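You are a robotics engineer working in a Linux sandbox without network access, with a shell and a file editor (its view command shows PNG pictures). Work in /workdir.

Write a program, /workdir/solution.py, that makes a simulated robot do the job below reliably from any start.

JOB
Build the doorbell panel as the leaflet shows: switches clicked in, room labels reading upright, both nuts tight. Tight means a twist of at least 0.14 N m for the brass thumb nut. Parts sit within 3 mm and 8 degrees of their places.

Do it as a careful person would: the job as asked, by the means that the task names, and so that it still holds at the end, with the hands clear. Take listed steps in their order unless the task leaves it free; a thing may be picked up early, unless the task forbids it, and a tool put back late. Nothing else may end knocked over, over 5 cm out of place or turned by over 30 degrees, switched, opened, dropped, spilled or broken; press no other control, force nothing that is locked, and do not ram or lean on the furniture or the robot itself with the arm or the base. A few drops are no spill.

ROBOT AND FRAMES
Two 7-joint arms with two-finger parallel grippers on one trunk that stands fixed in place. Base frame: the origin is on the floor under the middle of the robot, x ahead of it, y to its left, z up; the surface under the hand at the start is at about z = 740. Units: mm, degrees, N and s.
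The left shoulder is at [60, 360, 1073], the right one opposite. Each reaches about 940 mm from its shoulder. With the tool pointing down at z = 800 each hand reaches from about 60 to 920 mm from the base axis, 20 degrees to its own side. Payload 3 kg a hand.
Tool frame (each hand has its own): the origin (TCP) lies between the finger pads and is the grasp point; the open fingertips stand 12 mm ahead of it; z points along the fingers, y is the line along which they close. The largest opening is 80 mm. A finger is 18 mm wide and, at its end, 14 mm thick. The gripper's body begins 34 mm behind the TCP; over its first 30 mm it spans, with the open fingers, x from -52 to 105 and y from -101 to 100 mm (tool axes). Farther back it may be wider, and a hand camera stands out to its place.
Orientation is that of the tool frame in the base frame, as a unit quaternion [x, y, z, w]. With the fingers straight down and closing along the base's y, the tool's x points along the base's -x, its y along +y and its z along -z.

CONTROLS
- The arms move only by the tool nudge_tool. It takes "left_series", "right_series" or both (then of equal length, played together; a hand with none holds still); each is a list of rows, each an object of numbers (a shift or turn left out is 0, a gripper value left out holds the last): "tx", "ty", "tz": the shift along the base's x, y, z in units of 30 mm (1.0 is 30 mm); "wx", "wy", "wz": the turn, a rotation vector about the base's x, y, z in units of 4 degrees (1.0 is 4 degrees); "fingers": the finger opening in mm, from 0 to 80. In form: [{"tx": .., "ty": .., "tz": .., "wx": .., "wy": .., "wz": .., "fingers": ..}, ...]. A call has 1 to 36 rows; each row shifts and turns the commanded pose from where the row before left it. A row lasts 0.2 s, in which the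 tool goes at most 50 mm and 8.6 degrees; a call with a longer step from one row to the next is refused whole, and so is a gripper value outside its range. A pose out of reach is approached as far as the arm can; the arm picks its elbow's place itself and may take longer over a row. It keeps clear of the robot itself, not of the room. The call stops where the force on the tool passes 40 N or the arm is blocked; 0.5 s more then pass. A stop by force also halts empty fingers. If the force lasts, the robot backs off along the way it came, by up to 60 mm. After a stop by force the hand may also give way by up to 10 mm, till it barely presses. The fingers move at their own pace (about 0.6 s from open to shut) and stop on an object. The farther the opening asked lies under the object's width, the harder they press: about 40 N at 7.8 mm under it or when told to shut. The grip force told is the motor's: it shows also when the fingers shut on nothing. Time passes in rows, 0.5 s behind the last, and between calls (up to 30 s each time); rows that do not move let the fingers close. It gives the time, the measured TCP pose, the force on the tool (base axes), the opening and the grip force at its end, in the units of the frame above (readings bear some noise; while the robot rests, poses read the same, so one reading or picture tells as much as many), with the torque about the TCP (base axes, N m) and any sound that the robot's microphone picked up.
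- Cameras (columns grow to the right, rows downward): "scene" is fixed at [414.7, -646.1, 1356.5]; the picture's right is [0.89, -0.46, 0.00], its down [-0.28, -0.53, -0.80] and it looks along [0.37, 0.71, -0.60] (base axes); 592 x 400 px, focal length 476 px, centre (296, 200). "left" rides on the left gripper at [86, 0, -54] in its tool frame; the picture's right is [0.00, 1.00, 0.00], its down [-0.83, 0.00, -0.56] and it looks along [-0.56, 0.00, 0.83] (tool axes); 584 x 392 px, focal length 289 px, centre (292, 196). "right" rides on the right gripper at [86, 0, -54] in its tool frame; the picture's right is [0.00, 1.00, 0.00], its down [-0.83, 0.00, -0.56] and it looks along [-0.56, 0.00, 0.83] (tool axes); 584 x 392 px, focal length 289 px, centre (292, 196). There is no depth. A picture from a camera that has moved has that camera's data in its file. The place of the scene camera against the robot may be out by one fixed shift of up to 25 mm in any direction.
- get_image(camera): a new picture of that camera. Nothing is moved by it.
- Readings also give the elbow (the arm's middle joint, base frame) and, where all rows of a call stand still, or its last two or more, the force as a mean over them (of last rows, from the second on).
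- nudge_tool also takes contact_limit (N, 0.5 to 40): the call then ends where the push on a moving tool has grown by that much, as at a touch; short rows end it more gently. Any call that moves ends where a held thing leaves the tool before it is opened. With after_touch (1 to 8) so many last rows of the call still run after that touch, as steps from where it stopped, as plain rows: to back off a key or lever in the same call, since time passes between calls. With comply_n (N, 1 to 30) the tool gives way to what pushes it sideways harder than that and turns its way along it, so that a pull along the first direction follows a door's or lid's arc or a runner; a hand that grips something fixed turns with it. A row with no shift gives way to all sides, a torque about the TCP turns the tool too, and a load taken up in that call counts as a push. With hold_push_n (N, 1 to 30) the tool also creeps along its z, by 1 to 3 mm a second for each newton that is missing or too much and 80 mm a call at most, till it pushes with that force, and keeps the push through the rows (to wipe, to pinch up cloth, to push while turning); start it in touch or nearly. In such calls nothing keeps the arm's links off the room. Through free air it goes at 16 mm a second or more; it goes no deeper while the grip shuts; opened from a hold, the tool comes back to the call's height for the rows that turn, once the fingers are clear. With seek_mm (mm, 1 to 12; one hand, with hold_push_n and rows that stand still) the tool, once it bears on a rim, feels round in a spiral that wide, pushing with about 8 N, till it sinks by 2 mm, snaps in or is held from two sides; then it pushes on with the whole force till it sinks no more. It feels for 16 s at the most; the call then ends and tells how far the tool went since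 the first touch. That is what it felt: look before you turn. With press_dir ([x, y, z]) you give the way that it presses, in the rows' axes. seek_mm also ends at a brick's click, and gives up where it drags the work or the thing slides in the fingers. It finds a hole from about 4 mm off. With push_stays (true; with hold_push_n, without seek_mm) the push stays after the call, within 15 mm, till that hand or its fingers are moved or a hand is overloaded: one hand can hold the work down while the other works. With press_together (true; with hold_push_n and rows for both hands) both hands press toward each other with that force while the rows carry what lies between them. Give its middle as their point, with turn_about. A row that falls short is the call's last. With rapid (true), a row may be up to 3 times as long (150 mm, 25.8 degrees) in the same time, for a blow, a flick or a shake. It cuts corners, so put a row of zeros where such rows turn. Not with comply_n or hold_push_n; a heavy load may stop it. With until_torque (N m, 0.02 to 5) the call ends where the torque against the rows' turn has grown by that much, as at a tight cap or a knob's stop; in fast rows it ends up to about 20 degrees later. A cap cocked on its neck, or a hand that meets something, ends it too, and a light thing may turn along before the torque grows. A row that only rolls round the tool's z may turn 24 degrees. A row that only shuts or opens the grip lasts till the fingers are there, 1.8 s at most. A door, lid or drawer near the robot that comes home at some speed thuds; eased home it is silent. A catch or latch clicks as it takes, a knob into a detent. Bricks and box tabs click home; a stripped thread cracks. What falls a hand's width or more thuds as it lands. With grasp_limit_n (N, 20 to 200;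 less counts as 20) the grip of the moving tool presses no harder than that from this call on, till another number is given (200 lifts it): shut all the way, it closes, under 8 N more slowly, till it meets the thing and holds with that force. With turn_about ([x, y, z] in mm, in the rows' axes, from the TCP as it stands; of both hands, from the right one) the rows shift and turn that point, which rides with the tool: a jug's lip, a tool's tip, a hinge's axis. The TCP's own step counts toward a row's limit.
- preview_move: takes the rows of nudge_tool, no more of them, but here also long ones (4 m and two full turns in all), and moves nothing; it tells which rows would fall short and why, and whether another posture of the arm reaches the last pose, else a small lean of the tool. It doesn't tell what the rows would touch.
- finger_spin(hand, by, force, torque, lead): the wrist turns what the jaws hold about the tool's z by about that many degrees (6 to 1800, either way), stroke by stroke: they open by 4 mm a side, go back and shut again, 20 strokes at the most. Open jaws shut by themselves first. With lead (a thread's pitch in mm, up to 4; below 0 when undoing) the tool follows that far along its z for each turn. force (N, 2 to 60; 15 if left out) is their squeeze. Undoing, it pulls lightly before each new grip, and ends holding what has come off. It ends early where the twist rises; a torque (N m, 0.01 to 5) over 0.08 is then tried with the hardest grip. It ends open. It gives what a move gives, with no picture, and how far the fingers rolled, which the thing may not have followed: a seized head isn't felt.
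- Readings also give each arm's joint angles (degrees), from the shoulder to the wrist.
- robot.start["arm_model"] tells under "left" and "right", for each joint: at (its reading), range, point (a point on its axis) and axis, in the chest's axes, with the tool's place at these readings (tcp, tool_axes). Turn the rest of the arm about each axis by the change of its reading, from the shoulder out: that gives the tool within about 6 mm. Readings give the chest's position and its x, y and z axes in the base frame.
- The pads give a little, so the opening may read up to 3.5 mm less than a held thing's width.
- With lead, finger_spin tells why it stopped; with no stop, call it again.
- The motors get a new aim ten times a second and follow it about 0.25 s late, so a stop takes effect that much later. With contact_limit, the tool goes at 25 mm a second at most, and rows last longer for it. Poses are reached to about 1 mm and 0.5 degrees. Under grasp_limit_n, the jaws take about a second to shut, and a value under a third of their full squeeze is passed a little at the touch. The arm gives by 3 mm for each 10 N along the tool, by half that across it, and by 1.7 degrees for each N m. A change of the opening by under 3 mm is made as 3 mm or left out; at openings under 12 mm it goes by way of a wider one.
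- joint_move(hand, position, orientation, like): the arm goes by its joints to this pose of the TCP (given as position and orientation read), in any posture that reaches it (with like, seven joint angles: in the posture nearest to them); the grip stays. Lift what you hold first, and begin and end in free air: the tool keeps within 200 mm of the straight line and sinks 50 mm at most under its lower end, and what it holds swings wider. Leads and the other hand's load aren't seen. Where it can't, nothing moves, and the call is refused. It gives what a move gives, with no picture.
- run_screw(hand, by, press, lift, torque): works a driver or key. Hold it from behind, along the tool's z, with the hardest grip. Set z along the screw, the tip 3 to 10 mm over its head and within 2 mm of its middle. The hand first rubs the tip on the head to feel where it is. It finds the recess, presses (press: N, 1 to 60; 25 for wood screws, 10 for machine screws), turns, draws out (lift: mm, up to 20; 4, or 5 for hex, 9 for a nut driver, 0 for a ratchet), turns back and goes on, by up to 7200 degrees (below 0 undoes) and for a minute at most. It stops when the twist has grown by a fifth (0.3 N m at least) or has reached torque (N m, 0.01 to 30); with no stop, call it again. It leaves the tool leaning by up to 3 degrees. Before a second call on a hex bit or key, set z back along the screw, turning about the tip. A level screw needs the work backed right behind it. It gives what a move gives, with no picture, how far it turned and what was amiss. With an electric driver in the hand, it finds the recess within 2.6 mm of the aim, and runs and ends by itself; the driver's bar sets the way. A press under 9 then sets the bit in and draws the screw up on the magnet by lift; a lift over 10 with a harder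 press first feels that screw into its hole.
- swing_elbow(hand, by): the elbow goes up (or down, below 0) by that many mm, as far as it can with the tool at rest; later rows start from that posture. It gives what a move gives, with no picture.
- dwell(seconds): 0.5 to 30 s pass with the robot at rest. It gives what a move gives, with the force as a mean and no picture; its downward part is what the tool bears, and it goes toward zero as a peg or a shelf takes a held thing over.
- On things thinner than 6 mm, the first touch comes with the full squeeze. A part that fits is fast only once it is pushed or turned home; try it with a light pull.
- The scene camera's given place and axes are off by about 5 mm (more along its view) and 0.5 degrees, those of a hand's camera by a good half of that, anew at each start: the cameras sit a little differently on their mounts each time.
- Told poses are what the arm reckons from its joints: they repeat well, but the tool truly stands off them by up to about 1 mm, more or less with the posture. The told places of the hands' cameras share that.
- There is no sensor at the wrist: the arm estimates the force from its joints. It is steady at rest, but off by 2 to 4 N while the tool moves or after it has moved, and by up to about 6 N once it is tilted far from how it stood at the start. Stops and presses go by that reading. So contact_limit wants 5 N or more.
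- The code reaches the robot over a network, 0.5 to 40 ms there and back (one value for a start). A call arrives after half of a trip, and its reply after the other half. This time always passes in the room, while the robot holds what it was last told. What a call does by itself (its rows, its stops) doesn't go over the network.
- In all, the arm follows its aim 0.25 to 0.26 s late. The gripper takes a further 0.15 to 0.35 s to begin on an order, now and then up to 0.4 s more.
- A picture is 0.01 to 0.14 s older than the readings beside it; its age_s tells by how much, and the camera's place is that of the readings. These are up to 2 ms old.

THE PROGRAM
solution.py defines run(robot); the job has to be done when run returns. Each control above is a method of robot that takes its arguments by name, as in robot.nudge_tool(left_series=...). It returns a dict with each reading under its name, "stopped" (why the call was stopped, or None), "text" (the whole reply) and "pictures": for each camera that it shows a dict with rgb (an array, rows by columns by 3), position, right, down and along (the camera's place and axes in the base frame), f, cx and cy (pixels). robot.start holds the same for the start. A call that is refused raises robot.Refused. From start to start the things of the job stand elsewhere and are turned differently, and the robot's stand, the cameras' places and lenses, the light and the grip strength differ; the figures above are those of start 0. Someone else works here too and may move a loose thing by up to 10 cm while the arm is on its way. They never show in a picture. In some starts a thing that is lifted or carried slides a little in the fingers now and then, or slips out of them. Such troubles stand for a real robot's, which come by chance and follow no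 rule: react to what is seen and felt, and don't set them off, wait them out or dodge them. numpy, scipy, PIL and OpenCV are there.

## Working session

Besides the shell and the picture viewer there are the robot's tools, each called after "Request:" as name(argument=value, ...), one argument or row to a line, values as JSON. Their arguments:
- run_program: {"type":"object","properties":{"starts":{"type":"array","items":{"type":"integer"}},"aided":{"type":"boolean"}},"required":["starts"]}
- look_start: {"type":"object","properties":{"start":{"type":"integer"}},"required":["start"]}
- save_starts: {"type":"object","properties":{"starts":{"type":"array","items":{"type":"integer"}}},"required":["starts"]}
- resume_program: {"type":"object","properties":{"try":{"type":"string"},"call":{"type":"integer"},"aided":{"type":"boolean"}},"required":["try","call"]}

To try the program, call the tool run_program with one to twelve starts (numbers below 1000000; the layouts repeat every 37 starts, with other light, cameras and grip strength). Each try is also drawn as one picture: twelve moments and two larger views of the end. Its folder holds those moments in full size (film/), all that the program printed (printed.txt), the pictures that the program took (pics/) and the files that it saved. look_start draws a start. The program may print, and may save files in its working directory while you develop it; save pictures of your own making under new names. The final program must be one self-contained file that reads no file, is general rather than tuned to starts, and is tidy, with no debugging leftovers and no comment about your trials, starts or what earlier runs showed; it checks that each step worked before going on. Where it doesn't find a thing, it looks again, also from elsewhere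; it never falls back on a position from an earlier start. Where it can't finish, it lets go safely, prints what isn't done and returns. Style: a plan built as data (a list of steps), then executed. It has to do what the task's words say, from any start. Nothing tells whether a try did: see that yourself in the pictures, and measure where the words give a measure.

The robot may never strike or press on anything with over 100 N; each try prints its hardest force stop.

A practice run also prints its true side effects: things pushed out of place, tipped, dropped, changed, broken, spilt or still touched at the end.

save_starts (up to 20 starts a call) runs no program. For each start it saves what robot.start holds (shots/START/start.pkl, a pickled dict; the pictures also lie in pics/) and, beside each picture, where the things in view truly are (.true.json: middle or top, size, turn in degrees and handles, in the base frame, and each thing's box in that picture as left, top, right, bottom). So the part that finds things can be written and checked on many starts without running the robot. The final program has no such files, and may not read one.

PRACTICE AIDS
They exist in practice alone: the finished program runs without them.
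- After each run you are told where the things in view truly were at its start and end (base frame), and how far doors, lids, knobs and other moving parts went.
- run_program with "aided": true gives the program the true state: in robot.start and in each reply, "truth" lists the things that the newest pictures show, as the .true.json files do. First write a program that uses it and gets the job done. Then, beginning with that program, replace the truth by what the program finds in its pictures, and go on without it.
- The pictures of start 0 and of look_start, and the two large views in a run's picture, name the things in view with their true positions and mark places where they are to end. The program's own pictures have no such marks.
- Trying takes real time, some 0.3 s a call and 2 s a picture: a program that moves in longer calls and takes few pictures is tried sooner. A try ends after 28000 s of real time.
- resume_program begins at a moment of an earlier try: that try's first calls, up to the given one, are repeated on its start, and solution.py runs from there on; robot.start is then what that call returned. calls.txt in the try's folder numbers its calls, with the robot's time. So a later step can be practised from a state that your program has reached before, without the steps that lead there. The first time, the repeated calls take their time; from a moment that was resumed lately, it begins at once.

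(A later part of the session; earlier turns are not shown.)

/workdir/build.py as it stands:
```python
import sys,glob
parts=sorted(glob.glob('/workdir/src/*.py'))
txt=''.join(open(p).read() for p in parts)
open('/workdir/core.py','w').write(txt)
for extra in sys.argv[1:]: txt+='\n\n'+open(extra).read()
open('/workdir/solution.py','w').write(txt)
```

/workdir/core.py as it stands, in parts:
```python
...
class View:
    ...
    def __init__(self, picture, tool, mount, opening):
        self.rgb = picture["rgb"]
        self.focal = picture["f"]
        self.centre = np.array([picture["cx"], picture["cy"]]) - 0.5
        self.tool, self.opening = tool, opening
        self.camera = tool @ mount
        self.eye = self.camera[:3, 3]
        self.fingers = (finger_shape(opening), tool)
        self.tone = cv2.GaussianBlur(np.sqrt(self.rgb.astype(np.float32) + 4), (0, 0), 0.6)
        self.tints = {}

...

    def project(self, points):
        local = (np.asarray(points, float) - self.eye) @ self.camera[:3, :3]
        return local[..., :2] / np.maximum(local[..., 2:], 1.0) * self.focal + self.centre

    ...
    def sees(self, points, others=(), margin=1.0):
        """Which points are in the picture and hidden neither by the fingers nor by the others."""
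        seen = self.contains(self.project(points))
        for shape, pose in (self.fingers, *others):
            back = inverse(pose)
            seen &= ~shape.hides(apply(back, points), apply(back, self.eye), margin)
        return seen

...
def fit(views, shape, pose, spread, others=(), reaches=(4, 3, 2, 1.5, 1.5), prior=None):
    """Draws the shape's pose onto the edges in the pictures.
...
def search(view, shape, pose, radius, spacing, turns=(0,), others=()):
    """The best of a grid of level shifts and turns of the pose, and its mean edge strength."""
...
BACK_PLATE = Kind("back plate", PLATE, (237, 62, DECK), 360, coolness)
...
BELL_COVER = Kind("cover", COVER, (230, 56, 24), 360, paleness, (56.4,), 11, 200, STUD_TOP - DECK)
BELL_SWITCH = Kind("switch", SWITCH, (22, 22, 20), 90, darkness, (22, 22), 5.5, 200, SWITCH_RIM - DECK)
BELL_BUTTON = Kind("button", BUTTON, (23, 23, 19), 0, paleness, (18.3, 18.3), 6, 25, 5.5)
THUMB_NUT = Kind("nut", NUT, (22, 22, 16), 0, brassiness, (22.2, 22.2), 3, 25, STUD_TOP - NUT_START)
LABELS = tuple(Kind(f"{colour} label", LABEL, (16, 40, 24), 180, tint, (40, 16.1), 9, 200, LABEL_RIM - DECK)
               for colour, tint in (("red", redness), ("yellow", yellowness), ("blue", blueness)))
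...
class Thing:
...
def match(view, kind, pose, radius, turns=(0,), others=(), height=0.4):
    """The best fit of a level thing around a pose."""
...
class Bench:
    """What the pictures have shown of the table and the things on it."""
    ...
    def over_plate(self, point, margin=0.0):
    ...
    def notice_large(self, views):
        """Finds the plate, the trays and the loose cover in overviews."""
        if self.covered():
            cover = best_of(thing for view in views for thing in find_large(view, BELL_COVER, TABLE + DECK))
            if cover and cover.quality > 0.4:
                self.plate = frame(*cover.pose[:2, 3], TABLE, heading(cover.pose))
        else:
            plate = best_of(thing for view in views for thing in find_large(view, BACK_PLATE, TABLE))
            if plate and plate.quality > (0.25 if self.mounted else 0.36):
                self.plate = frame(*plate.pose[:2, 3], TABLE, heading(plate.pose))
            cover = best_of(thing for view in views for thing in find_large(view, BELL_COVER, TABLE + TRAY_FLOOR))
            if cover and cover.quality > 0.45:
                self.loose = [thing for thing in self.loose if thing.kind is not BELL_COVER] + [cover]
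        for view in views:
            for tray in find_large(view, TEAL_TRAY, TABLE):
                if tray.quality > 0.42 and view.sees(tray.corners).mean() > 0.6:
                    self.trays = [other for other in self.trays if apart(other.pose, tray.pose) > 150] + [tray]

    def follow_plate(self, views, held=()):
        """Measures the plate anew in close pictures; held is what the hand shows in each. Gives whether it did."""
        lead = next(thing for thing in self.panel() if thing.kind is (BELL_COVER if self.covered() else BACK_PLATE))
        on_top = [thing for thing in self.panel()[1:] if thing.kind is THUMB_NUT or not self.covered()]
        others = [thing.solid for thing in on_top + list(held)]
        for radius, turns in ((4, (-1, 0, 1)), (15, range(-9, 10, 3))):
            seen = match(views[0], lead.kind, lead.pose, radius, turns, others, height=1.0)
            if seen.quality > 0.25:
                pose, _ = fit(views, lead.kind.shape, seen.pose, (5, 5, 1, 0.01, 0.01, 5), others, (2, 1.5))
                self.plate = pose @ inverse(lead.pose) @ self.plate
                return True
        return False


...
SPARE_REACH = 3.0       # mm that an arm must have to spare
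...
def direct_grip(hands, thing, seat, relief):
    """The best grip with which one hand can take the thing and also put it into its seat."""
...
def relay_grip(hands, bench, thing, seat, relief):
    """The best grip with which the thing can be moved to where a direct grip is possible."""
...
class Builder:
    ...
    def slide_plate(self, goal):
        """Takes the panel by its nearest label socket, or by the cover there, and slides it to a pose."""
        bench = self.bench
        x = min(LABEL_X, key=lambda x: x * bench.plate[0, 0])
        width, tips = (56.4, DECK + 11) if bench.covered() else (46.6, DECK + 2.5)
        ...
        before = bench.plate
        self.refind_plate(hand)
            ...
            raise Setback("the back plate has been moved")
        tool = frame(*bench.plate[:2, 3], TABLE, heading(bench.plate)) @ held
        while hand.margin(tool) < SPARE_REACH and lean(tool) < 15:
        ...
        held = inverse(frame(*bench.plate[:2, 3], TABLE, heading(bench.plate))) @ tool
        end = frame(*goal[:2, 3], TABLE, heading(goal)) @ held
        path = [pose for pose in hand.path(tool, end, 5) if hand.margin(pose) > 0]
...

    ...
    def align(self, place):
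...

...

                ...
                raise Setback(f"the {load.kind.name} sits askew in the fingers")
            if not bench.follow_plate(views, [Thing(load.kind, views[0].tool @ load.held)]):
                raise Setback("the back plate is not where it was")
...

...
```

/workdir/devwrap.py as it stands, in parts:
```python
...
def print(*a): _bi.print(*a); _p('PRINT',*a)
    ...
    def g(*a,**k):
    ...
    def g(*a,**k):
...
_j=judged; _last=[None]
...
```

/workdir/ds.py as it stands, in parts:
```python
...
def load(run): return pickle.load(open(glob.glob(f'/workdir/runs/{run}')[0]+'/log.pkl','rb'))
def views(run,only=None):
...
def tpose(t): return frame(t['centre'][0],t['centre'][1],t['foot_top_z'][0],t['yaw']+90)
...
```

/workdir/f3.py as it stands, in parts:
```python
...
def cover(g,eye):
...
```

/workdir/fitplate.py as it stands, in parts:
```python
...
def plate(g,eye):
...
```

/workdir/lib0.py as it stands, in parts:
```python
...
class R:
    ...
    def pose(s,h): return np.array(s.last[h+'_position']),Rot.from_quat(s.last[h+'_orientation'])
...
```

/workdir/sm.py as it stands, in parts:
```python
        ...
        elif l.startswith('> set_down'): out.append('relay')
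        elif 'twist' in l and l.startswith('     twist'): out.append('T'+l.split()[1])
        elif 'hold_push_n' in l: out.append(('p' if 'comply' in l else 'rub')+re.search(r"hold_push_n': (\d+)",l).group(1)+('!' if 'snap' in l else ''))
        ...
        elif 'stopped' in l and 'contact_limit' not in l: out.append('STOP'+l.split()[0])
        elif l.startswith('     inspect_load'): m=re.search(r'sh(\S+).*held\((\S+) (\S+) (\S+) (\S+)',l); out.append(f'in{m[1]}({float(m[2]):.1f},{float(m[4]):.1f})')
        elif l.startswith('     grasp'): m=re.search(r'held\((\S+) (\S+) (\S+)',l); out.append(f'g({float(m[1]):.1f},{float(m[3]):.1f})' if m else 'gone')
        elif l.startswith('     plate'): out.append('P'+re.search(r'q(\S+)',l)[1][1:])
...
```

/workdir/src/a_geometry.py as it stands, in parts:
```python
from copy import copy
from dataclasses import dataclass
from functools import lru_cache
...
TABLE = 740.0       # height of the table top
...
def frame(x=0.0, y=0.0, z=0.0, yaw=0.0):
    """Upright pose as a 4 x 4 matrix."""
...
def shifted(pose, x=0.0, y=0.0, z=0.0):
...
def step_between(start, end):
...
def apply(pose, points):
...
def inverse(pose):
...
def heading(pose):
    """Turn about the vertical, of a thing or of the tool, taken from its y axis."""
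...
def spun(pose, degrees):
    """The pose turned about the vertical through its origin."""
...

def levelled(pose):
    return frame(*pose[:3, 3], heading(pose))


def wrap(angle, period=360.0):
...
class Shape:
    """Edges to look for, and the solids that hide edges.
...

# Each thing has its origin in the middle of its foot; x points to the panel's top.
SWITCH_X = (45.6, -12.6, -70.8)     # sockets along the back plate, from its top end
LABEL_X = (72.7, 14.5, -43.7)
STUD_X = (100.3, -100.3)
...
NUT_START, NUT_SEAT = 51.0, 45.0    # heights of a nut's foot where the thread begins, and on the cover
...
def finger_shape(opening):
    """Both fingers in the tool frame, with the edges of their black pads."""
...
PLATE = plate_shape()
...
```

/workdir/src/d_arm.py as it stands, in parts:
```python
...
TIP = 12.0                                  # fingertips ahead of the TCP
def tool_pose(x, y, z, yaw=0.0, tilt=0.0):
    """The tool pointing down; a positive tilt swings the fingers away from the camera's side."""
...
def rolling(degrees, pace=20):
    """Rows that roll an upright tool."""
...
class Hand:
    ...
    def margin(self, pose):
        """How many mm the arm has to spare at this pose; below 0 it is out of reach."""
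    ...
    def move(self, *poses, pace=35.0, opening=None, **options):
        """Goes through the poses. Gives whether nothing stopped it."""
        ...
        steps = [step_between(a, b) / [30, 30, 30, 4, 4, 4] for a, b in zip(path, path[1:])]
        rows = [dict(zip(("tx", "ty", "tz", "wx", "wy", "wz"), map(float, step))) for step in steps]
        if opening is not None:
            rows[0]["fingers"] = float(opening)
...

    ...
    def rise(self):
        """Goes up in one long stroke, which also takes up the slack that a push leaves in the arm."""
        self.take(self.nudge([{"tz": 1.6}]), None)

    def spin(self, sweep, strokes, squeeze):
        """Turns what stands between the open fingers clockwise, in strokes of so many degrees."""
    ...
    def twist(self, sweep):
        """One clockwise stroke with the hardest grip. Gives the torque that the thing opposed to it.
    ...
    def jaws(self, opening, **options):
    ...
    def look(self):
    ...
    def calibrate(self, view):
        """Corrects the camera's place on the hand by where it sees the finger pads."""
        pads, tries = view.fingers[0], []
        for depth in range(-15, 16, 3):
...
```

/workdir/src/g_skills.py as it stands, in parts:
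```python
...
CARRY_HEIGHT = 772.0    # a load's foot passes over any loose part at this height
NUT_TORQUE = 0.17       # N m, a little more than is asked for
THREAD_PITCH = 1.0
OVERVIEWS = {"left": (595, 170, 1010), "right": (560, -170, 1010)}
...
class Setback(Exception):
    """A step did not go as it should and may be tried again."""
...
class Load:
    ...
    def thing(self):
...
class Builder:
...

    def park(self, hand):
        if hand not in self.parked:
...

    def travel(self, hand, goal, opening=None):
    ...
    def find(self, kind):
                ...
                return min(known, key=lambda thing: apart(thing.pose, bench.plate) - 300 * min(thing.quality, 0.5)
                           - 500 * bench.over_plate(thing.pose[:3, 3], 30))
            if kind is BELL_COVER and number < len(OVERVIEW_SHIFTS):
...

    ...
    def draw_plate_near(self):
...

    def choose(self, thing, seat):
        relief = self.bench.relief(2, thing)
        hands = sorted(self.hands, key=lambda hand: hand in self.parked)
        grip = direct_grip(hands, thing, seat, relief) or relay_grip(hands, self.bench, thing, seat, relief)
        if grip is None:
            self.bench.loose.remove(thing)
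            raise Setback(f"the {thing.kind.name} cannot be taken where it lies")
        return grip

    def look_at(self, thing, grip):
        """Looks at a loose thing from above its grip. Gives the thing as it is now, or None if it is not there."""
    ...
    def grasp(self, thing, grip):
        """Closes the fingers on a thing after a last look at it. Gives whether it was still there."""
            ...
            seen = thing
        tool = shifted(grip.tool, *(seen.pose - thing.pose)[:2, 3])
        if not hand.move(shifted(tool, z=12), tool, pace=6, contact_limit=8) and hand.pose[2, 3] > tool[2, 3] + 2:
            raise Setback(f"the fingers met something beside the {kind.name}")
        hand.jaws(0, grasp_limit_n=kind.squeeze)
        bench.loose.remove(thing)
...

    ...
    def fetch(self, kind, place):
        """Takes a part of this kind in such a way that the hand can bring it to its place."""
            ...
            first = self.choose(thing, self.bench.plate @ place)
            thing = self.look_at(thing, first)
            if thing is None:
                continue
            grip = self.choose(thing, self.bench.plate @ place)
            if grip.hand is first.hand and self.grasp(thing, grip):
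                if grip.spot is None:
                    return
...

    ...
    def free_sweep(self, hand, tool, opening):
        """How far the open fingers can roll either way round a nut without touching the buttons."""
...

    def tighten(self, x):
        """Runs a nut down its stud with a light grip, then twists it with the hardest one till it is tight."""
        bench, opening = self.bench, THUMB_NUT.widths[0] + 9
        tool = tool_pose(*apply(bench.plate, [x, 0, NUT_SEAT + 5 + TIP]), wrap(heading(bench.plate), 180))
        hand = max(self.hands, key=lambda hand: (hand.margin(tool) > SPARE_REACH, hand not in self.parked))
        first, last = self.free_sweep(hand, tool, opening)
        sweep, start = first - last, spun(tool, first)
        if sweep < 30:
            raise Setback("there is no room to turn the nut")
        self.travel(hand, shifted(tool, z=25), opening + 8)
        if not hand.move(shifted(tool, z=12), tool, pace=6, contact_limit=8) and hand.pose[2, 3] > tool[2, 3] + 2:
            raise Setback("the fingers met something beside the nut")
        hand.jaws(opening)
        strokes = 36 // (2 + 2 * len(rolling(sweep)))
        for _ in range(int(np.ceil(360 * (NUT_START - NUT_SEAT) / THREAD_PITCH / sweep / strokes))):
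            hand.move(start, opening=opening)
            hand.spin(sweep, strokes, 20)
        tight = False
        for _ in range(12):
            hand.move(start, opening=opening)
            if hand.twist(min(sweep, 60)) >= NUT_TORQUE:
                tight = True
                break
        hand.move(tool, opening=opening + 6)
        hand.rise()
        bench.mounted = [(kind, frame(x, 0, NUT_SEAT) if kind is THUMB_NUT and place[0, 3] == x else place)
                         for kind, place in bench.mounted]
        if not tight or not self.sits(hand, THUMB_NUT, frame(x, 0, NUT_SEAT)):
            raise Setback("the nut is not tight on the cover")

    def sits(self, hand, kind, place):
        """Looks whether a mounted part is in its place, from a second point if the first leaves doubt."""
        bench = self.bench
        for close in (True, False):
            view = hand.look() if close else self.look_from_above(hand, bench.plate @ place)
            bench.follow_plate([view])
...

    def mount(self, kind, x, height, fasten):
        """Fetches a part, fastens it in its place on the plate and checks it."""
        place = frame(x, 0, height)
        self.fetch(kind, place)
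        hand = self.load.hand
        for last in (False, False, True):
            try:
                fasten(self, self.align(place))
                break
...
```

```bash
cd /workdir && python3 - <<'E'
p='src/a_geometry.py'; s=open(p).read()
s=s.replace('''

# Each thing has its origin''','''

def joined(parts):
    """One shape from several, each given with its shift along x and z."""
    return Shape([shape.edges + (x, 0, z, 0, 0, 0, 0) for shape, x, z in parts],
                 [np.add(box, (x, 0, 0, 0, z, z)) for shape, x, z in parts for box in shape.boxes],
                 [np.add(solid, (x, 0, z, z)) for shape, x, z in parts for solid in shape.rounds])


# Each thing has its origin''')
open(p,'w').write(s)
p='src/b_fitting.py'; s=open(p).read()
s=s.replace('''        self.fingers = (finger_shape(opening), tool)
''','''        self.in_front = [(finger_shape(opening), tool)]
''')
s=s.replace('''    def project(self, points):''','''    def behind(self, solid):
        """The same view, of what a held thing leaves to be seen."""
        view = copy(self)
        view.in_front = self.in_front + [solid]
        return view

    def project(self, points):''')
s=s.replace("hidden neither by the fingers nor by the others","hidden neither by the hand nor by the others").replace("(self.fingers, *others)","(*self.in_front, *others)")
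open(p,'w').write(s)
p='src/d_arm.py'; s=open(p).read()
s=s.replace("pads, tries = view.fingers[0], []","pads, tries = finger_shape(view.opening), []")
open(p,'w').write(s)
p='src/e_bench.py'; s=open(p).read()
a=s.index('    def follow_plate(')
s=s[:a]+'''    def follow_plate(self, views):
        """Measures the plate, with all that is on it, anew in close pictures. Gives whether it did."""
        parts = [(PLATE, 0, 0)] + [(kind.shape, place[0, 3], place[2, 3]) for kind, place in self.mounted]
        panel, start = replace(BACK_PLATE, shape=joined(parts)), on_table(self.plate)
        for radius, turns in ((4, (-1, 0, 1)), (15, range(-9, 10, 3))):
            seen = match(views[0], panel, start, radius, turns, height=0.3)
            if seen.quality > 0.3:
                self.plate, _ = fit(views, panel.shape, seen.pose, (5, 5, 0.3, 0.01, 0.01, 5), (), (2, 1.5, 1.5),
                                    on_table(seen.pose))
                return True
        return False
'''
s=s.replace("frame(*cover.pose[:2, 3], TABLE, heading(cover.pose))","on_table(cover.pose)").replace("frame(*plate.pose[:2, 3], TABLE, heading(plate.pose))","on_table(plate.pose)")
open(p,'w').write(s)
p='src/a_geometry.py'; s=open(p).read()
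s=s.replace('''def levelled(pose):
    return frame(*pose[:3, 3], heading(pose))''','''def on_table(pose):
    return frame(*pose[:2, 3], TABLE, heading(pose))''').replace("from dataclasses import dataclass","from dataclasses import dataclass, replace")
open(p,'w').write(s)
p='src/g_skills.py'; s=open(p).read()
s=s.replace("frame(*bench.plate[:2, 3], TABLE, heading(bench.plate))","on_table(bench.plate)").replace("frame(*goal[:2, 3], TABLE, heading(goal))","on_table(goal)").replace("levelled(","on_table(")
s=s.replace("bench.follow_plate(views, [Thing(load.kind, views[0].tool @ load.held)])","bench.follow_plate([view.behind((load.kind.shape, view.tool @ load.held)) for view in views])")
open(p,'w').write(s)
E
python3 build.py devwrap.py; cat > t15.py <<'E'
# follow_plate offline against the truth
import sys,time
from ds import *
import core
K={'switch':BELL_SWITCH,'button':BELL_BUTTON,'nut':THUMB_NUT,'bell cover':BELL_COVER,'red':LABELS[0],'yellow':LABELS[1],'blue':LABELS[2]}
last=[0]; _j=core.judged
def j(*a,**k): r=_j(*a,**k); last[0]=r.quality; return r
core.judged=j
rng=np.random.default_rng(0)
for r in sys.argv[1:]:
    T=open(f'runs/{r}/trace.txt').read().split('\n'); ev=[]; mounted=[]; n=0; looks=[]; held=None
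    for i,l in enumerate(T):
        m=re.match(r'   #(\d+) look',l)
        if m: looks.append(int(m[1])); held=None
        if l.startswith('> mount'): w=l.split(); kind=[v for k,v in K.items() if k.endswith(w[2])][0]; place=frame(float(w[-3]),0,float(w[-2]))
        if l.startswith('     inspect_load'): held=(kind,np.array(re.search(r'held\((.*?)\)',l)[1].split(),float),np.array(re.search(r'\((.*?)\)',l)[1].split(),float))
        if l.startswith('     plate'):
            if T[i+1].startswith('     sits'):
                same=[m for m in mounted if m[0] is kind and m[1][0,3]==place[0,3]]
                if same and kind is THUMB_NUT: mounted[-1]=(kind,frame(place[0,3],0,45))
                elif not same: mounted.append((kind,place))
            ev.append((looks[-2:] if held and held[0] is BELL_COVER else looks[-1:],list(mounted),held))
    V={i:(s,v,t) for i,s,v,t in views(r,[i for e in ev for i in e[0]])}; out=[]; t0=time.time()
    for ls,mo,held in ev:
        s,v,tr=V[ls[-1]]; P=tpose([t for t in tr if 'plate' in t['name']][0]); b=Bench(); b.mounted=mo
        b.plate=P@frame(*rng.uniform(-2.5,2.5,2),0,rng.uniform(-.7,.7)); vs=[V[i][1] for i in ls]
        if held:
            h=inverse(v.tool)@frame(*held[2][:4]); vs=[x.behind((held[0].shape,x.tool@h)) for x in vs]
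        ok=b.follow_plate(vs); d=step_between(P,b.plate)
        out.append(f"{s[0]}{'A' if held else ''}({d[0]:.1f},{d[1]:.1f},{d[2]:.1f})q{last[0]*10:.0f}"+('' if ok else 'FAIL'))
    print(r,f'{(time.time()-t0)/len(ev):.2f}s',' '.join(out))
E
python3 t15.py 020_start22 020_start4 020_start0
```

```text
020_start22 0.16s r(1.2,1.1,1.2)q8 r(-0.5,-1.1,-1.0)q8 lA(0.2,0.6,0.2)q8 l(-1.1,2.4,-2.6)q8 lA(-0.1,0.9,-0.1)q7 lA(-0.4,0.6,-0.5)q7 l(-0.3,1.7,-2.3)q7 lA(0.5,1.1,0.1)q7 lA(0.5,1.5,-0.2)q7 l(-0.2,2.9,-2.7)q6 rA(-0.6,0.2,0.3)q8 rA(-0.7,0.0,-0.3)q7 r(-0.8,-1.0,-0.2)q7 rA(-0.0,-0.7,-0.2)q7 r(-1.5,-0.3,-1.4)q6 rA(0.0,0.3,-0.3)q6 r(-1.0,-0.5,-2.5)q5 r(-1.0,0.1,-0.7)q6 lA(0.0,1.4,-0.6)q7 l(-0.3,1.7,-0.4)q6 lA(0.1,1.7,-0.2)q7 l(-0.1,2.6,-2.7)q5 l(0.1,1.6,-0.9)q6 lA(-0.1,1.7,-0.6)q7 l(-1.2,2.8,-2.1)q6 rA(-0.3,0.5,-0.2)q6 r(-1.8,-0.3,-1.2)q5 lA(-1.5,1.2,-0.6)q6 l(-0.6,1.1,-0.4)q6 l(-3.6,2.1,-0.2)q3 lA(-0.5,1.0,-0.2)q7 lA(-0.4,0.2,-0.2)q5 l(0.8,0.4,0.0)q6 l(0.1,0.9,0.3)q6 r(0.3,-1.4,0.0)q7 r(-0.9,-0.5,-1.0)q7
020_start4 0.15s r(-1.5,0.4,-1.7)q8 r(-1.3,0.3,-0.9)q7 rA(-0.9,0.1,-0.7)q6 r(-0.4,-0.5,-1.2)q6 lA(0.5,0.6,0.9)q6 l(0.3,1.0,0.1)q7 rA(-0.8,0.3,-0.7)q7 r(-0.9,-0.9,-0.1)q7 rA(-0.3,-0.0,-0.5)q7 r(-0.4,0.4,-0.2)q6 rA(-0.6,0.1,-0.5)q7 r(-0.1,-1.2,-1.8)q6 rA(-0.3,0.0,-0.3)q6 r(-0.4,-0.6,-0.5)q6 lA(0.7,0.2,0.7)q6 l(0.2,1.2,-0.9)q6 lA(0.4,0.0,0.5)q6 l(-0.4,0.3,-0.3)q6 rA(-1.3,-0.4,-0.5)q6 r(-1.6,0.1,0.1)q6 rA(-0.6,0.0,0.1)q5 rA(-0.6,0.0,0.1)q6 rA(-0.6,0.4,0.2)q5 rA(-0.7,0.0,-0.1)q6 r(0.2,0.2,-1.0)q6 lA(0.4,0.9,0.6)q6 lA(0.7,1.4,0.6)q7 l(1.0,1.2,0.8)q7 l(1.4,1.5,0.8)q7 rA(0.2,0.6,0.3)q6 r(-0.2,1.6,0.5)q7 r(-0.3,0.4,-0.3)q7 r(0.4,0.6,-0.1)q8 r(-0.2,1.6,0.5)q8
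020_start0 0.13s r(0.0,-1.1,0.6)q7 r(0.5,-0.9,0.4)q7 rA(0.3,-0.7,0.4)q8 r(0.2,0.1,0.2)q7 lA(-0.5,0.4,-0.0)q6 l(-0.9,0.6,-0.2)q6 lA(-0.8,0.3,0.2)q5 l(-0.8,-0.2,-0.0)q5 rA(-0.4,-0.5,0.6)q6 r(-0.4,-0.4,0.7)q7 rA(-0.0,-0.3,0.5)q6 r(-0.0,-0.8,0.8)q6 rA(0.2,-0.3,0.5)q6 r(0.4,-0.9,0.8)q5 lA(-0.6,-0.5,0.1)q6 l(-1.0,-0.2,0.0)q5 lA(-0.9,-0.4,0.1)q5 l(-0.9,-0.2,0.1)q5 lA(-1.2,-0.3,0.6)q5 lA(-1.3,-0.1,0.5)q4 l(-1.0,-0.5,0.5)q5 rA(-0.2,-0.4,1.0)q6 r(0.1,-1.2,0.3)q6 rA(-0.1,-0.8,0.3)q7 r(-0.1,-1.6,0.2)q6 r(-0.6,-0.9,0.1)q6 lA(-1.6,-0.2,0.1)q6 l(-0.9,-0.2,0.2)q6 l(-1.7,-0.5,0.1)q6 r(-0.2,-0.8,1.0)q7 r(0.7,-0.9,0.7)q6
```

```bash
cd /workdir && python3 - <<'E'
p='src/d_arm.py'; s=open(p).read()
s=s.replace('''[{"tz": 1.6}]''','''[{"tz": 1.6}, {}, {}]''')
s=s.replace('''for step in steps]
        if opening''','''for step in steps] + [{}]
        if opening''')
open(p,'w').write(s)
p='src/g_skills.py'; s=open(p).read()
a=s.index('    def tighten(self, x):'); b=s.index('    def sits(')
s=s[:a]+'''    def tighten(self, x):
        """Runs a nut down its stud with a light grip, then twists it with the hardest one till it is tight."""
        bench, opening = self.bench, THUMB_NUT.widths[0] + 9

        def around_nut():
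            return tool_pose(*apply(on_table(bench.plate), [x, 0, NUT_SEAT + 5 + TIP]), wrap(heading(bench.plate), 180))

        hand = self.hand_for(around_nut())
        self.travel(hand, shifted(around_nut(), z=20), opening + 12)
        if not bench.follow_plate([hand.look()]):
            raise Setback("the back plate is not where it was")
        tool = around_nut()
        first, last = self.free_sweep(hand, tool, opening)
        sweep, start = first - last, spun(tool, first)
        if sweep < 30:
            raise Setback("there is no room to turn the nut")
        self.lower(hand, tool)
        hand.jaws(opening)
        strokes = 36 // (2 + 2 * len(rolling(sweep)))
        for _ in range(int(np.ceil(360 * (NUT_START - NUT_SEAT) / THREAD_PITCH / sweep / strokes))):
            hand.move(start, opening=opening)
            hand.spin(sweep, strokes, 20)
        firm = 0
        for _ in range(16):
            if firm < 2:
                hand.move(start, opening=opening)
                firm += hand.twist(min(sweep, 60)) >= NUT_TORQUE
        hand.move(tool, opening=opening + 6)
        hand.rise()
        bench.mounted = [(kind, frame(x, 0, NUT_SEAT) if kind is THUMB_NUT and place[0, 3] == x else place)
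                         for kind, place in bench.mounted]
        if firm < 2 or not self.sits(hand, THUMB_NUT, frame(x, 0, NUT_SEAT)):
            raise Setback("the nut is not tight on the cover")

'''+s[b:]
s=s.replace('''NUT_TORQUE = 0.17       # N m, a little more than is asked for
''','''NUT_TORQUE = 0.14       # N m
''')
s=s.replace('''    def park(self, hand):''','''    def hand_for(self, tool):
        """A hand that reaches a pose, if possible the one that is at work already."""
        return max(self.hands, key=lambda hand: (min(hand.margin(tool), SPARE_REACH), hand not in self.parked))

    def lower(self, hand, tool):
        """Brings the open fingers down around something."""
        if not hand.move(shifted(tool, z=12), tool, pace=6, contact_limit=8) and hand.pose[2, 3] > tool[2, 3] + 2:
            raise Setback("the fingers met something on their way down")

    def park(self, hand):''')
s=s.replace('''        tool = shifted(grip.tool, *(seen.pose - thing.pose)[:2, 3])
        if not hand.move(shifted(tool, z=12), tool, pace=6, contact_limit=8) and hand.pose[2, 3] > tool[2, 3] + 2:
            raise Setback(f"the fingers met something beside the {kind.name}")
''','''        self.lower(hand, shifted(grip.tool, *(seen.pose - thing.pose)[:2, 3]))
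''')
s=s.replace('''        grip = direct_grip(hands, thing, seat, relief) or relay_grip(hands, self.bench, thing, seat, relief)
        if grip is None:
            self.bench.loose.remove(thing)
            raise Setback(f"the {thing.kind.name} cannot be taken where it lies")
        return grip
''','''        grip = direct_grip(hands, thing, seat, relief) or relay_grip(hands, self.bench, thing, seat, relief)
        if grip is None:
            self.bench.loose.remove(thing)
        return grip
''').replace('''    def choose(self, thing, seat):
''','''    def choose(self, thing, seat):
        """The best grip for a thing. If there is none, the thing is struck off the list till it is seen again."""
''')
s=s.replace('''            thing = self.look_at(thing, first)
            if thing is None:
                continue
            grip = self.choose(thing, self.bench.plate @ place)
            if grip.hand is first.hand and self.grasp(thing, grip):
''','''            thing = first and self.look_at(thing, first)
            grip = thing and self.choose(thing, self.bench.plate @ place)
            if grip and grip.hand is first.hand and self.grasp(thing, grip):
''')
s=s.replace("- 500 * bench.over_plate(thing.pose[:3, 3], 30))","- 500 * (kind in bench.strays and bench.over_plate(thing.pose[:3, 3], 30)))")
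s=s.replace('''        place = frame(x, 0, height)
        self.fetch(kind, place)
''','''        place = frame(x, 0, height)
        above = tool_pose(*apply(self.bench.plate, [x, 0, height + 20]))
        if self.hand_for(above).margin(above) < SPARE_REACH:
            self.draw_plate_near()
        self.fetch(kind, place)
''')
open(p,'w').write(s)
p='sm.py'; s=open(p).read()
s=s.replace("""out.append('P'+re.search(r'q(\\S+)',l)[1][1:])""","""q=float(re.search(r'q(\\S+)',l)[1]); out+=[f'P{q}']*(q<.42)""")
s=s.replace("""out.append('s'+re.search(r'sh(\\S+)',l)[1][1:])""","""q=float(re.search(r'sh(\\S+)',l)[1]); out+=[f's{q}']*(q<.75)""")
s=s.replace("""out.append(f'in{m[1]}({float(m[2]):.1f},{float(m[4]):.1f})')""","""d=(float(m[2])-g[0],float(m[4])-g[1]); out.append(f'in{m[1]}({d[0]:.1f},{d[1]:.1f})' if float(m[1])<.7 or max(map(abs,d))>1.4 else 'i')""")
s=s.replace("""out.append(f'g({float(m[1]):.1f},{float(m[3]):.1f})' if m else 'gone')""","""g=m and (float(m[1]),float(m[3])); out+=['gone']*(not m)""")
s=s.replace("""out.append('T'+l.split()[1])""","""out.append(l.split()[1].replace('0.','.'))""")
open(p,'w').write(s)
E
python3 build.py devwrap.py && python3 -c "import core"
```

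```text
(no output)
```

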